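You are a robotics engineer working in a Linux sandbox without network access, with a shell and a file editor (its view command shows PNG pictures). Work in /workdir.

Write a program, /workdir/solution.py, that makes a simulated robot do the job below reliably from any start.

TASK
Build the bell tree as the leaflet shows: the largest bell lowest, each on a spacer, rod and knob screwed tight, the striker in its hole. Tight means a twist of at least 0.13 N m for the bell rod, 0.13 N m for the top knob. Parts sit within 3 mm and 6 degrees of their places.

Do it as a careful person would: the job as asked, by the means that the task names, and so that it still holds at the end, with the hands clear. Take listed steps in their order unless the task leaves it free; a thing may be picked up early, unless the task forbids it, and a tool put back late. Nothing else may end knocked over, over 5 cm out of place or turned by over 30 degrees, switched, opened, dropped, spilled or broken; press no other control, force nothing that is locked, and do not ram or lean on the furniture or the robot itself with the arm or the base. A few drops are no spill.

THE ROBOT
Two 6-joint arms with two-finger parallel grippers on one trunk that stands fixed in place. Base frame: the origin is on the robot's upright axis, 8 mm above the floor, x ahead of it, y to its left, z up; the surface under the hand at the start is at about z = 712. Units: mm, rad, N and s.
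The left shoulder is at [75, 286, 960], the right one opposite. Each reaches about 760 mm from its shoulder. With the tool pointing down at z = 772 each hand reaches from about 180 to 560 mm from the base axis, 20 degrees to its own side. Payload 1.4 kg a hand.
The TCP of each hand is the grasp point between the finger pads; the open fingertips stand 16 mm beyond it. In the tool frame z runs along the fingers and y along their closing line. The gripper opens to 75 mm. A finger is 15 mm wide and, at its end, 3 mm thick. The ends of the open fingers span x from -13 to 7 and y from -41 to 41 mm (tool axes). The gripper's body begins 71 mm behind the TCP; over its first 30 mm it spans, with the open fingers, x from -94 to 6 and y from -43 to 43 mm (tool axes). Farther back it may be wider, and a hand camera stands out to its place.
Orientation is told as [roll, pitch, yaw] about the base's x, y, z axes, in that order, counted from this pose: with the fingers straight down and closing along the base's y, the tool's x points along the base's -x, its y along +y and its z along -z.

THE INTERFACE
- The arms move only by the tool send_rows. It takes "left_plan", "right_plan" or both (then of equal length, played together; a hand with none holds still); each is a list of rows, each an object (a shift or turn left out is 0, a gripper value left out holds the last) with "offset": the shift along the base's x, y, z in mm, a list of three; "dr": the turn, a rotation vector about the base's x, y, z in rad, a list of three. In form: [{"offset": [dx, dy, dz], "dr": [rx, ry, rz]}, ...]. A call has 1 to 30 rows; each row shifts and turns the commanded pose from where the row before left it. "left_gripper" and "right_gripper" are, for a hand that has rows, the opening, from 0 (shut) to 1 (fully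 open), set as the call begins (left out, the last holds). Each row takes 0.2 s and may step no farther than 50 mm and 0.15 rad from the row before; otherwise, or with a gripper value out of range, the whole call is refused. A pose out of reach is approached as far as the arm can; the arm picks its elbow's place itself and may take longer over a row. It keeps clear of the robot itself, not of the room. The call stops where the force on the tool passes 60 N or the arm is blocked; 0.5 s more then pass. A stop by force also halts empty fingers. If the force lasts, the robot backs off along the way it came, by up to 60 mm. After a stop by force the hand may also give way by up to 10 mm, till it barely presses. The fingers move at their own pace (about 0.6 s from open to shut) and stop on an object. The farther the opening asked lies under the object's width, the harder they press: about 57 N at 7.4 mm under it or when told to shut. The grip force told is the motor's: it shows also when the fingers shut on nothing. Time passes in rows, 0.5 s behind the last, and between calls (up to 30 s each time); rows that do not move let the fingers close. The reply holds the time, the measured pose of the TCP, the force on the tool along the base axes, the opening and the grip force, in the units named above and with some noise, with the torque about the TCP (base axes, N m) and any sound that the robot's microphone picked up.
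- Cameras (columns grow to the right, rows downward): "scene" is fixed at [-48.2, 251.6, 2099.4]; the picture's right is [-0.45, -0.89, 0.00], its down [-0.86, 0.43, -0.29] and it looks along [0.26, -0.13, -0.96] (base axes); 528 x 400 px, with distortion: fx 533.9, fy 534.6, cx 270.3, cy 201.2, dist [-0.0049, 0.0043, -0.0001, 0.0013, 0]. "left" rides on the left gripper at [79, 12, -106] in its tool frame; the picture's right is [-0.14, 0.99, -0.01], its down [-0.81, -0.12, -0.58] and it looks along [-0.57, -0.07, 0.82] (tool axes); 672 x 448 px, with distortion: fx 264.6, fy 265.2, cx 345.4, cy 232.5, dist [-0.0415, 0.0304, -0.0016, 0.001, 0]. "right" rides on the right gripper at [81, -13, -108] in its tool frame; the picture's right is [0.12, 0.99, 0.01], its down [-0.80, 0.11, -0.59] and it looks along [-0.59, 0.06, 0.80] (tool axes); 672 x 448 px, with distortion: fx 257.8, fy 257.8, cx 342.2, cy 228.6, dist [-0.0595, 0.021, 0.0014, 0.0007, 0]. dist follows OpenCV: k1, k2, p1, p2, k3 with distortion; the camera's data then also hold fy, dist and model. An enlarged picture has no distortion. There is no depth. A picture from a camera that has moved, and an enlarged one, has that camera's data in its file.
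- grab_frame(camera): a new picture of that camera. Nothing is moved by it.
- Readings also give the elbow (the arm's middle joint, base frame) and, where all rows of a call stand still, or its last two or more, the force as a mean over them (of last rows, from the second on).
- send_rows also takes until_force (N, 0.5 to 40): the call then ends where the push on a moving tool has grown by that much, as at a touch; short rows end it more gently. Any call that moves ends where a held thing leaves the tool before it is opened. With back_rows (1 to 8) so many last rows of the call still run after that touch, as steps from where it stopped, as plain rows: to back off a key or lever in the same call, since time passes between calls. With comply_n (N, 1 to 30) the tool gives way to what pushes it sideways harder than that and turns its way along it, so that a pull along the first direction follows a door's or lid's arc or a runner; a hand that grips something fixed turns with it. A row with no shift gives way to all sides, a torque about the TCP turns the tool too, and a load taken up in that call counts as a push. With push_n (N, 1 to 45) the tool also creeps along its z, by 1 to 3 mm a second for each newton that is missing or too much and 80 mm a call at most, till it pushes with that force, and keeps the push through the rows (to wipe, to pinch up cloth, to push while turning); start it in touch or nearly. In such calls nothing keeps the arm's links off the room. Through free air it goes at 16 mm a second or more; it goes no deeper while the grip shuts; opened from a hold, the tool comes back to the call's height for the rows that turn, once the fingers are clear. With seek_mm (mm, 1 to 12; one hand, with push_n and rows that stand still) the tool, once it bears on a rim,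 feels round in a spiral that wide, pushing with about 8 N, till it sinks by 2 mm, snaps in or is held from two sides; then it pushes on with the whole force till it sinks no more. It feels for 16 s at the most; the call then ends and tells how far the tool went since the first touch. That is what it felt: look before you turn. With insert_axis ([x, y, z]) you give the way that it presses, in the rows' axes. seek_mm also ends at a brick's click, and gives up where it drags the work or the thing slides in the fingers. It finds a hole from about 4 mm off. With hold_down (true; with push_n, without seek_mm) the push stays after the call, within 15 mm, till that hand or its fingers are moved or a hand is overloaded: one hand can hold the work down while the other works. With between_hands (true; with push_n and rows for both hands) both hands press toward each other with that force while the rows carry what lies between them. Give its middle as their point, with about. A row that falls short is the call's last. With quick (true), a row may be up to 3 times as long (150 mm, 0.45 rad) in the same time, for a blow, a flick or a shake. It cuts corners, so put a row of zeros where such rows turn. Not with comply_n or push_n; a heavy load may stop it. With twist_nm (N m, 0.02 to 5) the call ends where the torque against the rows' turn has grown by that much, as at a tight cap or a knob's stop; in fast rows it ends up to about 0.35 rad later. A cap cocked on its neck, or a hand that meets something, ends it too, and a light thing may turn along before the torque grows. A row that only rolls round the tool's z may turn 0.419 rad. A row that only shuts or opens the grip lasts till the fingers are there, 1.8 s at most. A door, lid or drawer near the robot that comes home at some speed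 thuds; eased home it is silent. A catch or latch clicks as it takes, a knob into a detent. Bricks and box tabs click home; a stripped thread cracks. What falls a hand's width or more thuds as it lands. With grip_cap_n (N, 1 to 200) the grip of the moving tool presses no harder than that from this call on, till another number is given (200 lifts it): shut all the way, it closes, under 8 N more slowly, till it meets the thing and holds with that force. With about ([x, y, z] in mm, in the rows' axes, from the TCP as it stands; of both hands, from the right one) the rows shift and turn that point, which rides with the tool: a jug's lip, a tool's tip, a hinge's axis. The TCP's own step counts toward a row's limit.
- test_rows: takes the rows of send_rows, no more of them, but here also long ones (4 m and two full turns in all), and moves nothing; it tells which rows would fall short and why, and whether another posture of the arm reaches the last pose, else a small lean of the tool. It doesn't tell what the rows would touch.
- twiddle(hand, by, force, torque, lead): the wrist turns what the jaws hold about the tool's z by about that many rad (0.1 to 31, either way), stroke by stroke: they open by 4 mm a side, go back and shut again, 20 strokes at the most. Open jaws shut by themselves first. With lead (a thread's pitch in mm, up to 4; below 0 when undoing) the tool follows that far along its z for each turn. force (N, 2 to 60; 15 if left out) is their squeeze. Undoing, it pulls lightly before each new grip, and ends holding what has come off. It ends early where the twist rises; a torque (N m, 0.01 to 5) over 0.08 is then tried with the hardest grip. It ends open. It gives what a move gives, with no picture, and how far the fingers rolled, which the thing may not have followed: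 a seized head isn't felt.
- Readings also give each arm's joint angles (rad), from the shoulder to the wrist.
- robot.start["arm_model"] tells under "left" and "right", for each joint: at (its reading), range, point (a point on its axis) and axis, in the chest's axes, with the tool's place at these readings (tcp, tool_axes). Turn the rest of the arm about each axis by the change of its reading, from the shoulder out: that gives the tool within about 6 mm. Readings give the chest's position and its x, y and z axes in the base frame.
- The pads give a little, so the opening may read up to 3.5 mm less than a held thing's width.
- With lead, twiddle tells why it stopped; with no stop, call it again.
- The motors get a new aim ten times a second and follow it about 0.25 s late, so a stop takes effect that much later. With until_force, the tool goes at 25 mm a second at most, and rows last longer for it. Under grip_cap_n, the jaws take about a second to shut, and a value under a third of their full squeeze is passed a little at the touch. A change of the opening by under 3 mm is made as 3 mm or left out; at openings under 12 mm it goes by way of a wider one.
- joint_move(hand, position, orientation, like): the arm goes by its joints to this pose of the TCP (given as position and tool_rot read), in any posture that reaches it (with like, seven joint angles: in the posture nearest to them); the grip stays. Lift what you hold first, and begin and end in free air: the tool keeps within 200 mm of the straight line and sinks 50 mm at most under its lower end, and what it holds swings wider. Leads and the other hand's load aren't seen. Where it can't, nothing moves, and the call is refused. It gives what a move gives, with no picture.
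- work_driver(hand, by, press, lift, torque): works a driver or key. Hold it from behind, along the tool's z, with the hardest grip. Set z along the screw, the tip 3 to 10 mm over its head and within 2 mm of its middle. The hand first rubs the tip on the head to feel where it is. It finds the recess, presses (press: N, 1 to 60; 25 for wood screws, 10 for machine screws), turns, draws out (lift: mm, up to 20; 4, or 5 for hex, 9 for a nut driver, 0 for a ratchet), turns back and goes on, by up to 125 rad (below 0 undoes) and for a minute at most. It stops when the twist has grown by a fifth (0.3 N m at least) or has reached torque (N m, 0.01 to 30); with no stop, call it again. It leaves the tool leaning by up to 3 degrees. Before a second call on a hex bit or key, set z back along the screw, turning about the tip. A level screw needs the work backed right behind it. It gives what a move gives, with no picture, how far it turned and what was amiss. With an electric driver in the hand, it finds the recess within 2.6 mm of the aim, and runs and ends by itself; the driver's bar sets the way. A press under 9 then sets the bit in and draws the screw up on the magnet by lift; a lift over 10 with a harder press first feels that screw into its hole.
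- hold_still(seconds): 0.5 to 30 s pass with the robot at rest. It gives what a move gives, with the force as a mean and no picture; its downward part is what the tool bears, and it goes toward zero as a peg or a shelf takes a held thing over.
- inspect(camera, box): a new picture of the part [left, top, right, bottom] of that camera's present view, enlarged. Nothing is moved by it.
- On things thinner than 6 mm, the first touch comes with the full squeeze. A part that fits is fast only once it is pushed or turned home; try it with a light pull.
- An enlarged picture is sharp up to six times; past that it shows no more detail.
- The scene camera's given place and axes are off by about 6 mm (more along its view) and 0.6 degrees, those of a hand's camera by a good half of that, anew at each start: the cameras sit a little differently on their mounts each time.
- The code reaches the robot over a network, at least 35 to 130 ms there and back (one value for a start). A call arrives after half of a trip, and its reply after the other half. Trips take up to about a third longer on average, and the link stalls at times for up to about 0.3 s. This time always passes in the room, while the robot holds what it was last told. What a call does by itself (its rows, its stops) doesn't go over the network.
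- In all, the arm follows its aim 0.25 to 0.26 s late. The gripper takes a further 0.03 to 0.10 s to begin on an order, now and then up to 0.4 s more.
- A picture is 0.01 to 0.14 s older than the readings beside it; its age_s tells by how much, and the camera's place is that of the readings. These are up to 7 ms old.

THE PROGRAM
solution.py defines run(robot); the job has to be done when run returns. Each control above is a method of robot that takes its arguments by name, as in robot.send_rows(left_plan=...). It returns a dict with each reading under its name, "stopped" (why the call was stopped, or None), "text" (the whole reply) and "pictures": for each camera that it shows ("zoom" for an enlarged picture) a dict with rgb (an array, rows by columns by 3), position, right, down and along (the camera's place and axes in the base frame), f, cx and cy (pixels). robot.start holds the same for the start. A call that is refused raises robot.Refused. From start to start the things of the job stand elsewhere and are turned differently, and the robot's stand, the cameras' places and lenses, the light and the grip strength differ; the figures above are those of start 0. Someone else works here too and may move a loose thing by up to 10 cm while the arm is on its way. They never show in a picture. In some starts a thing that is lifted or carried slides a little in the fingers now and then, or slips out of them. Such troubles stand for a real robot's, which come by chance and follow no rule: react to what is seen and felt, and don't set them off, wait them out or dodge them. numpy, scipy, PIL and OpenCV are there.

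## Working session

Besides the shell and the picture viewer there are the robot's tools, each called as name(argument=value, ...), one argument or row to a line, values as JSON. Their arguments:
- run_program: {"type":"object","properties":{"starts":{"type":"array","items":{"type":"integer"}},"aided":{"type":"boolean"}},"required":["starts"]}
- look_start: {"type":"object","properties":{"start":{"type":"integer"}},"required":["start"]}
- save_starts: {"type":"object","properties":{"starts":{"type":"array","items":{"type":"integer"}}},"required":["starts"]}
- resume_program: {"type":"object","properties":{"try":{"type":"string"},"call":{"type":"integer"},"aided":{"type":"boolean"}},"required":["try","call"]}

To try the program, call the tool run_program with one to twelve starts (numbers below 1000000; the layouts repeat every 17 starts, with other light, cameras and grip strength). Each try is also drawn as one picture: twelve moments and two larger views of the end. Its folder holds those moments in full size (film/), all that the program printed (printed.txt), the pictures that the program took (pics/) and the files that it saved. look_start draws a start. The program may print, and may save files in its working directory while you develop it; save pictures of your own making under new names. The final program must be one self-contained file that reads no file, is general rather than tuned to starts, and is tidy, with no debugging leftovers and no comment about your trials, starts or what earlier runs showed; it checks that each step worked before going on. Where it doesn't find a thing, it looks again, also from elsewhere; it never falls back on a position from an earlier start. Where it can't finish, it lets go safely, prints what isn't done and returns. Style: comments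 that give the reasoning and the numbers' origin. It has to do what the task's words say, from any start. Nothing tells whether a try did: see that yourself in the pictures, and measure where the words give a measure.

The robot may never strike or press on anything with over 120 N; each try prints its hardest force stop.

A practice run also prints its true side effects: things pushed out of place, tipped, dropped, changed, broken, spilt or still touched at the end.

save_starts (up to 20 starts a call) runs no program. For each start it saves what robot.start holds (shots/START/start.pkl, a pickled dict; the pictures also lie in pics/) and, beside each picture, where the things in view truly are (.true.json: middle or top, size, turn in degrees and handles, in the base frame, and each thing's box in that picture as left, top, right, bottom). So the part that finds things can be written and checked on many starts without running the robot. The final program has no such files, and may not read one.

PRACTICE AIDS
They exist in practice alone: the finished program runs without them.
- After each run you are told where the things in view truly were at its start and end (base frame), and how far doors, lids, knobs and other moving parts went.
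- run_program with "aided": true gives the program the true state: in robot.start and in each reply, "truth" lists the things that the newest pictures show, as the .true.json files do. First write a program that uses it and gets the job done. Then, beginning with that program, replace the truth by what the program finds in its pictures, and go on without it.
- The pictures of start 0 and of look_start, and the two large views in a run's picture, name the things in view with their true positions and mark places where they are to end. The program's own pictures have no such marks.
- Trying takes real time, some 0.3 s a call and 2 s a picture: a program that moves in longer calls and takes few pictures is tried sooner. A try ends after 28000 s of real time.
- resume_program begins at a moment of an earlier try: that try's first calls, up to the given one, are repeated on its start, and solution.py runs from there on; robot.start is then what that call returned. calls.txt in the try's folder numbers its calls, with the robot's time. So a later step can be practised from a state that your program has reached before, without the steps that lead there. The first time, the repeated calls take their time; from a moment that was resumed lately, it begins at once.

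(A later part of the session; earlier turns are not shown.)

View /workdir/my/b.png

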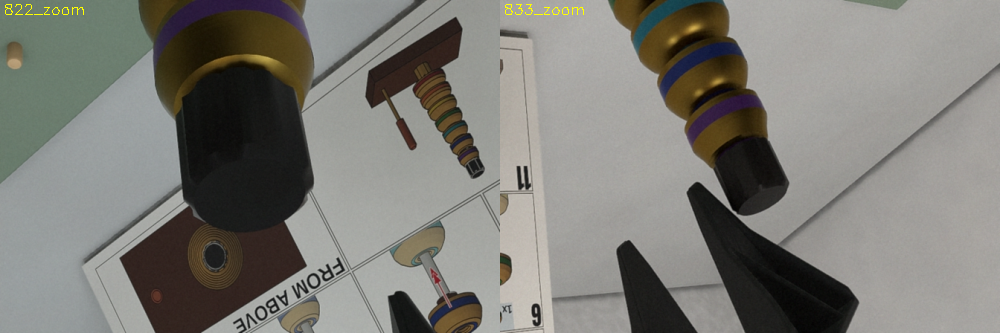

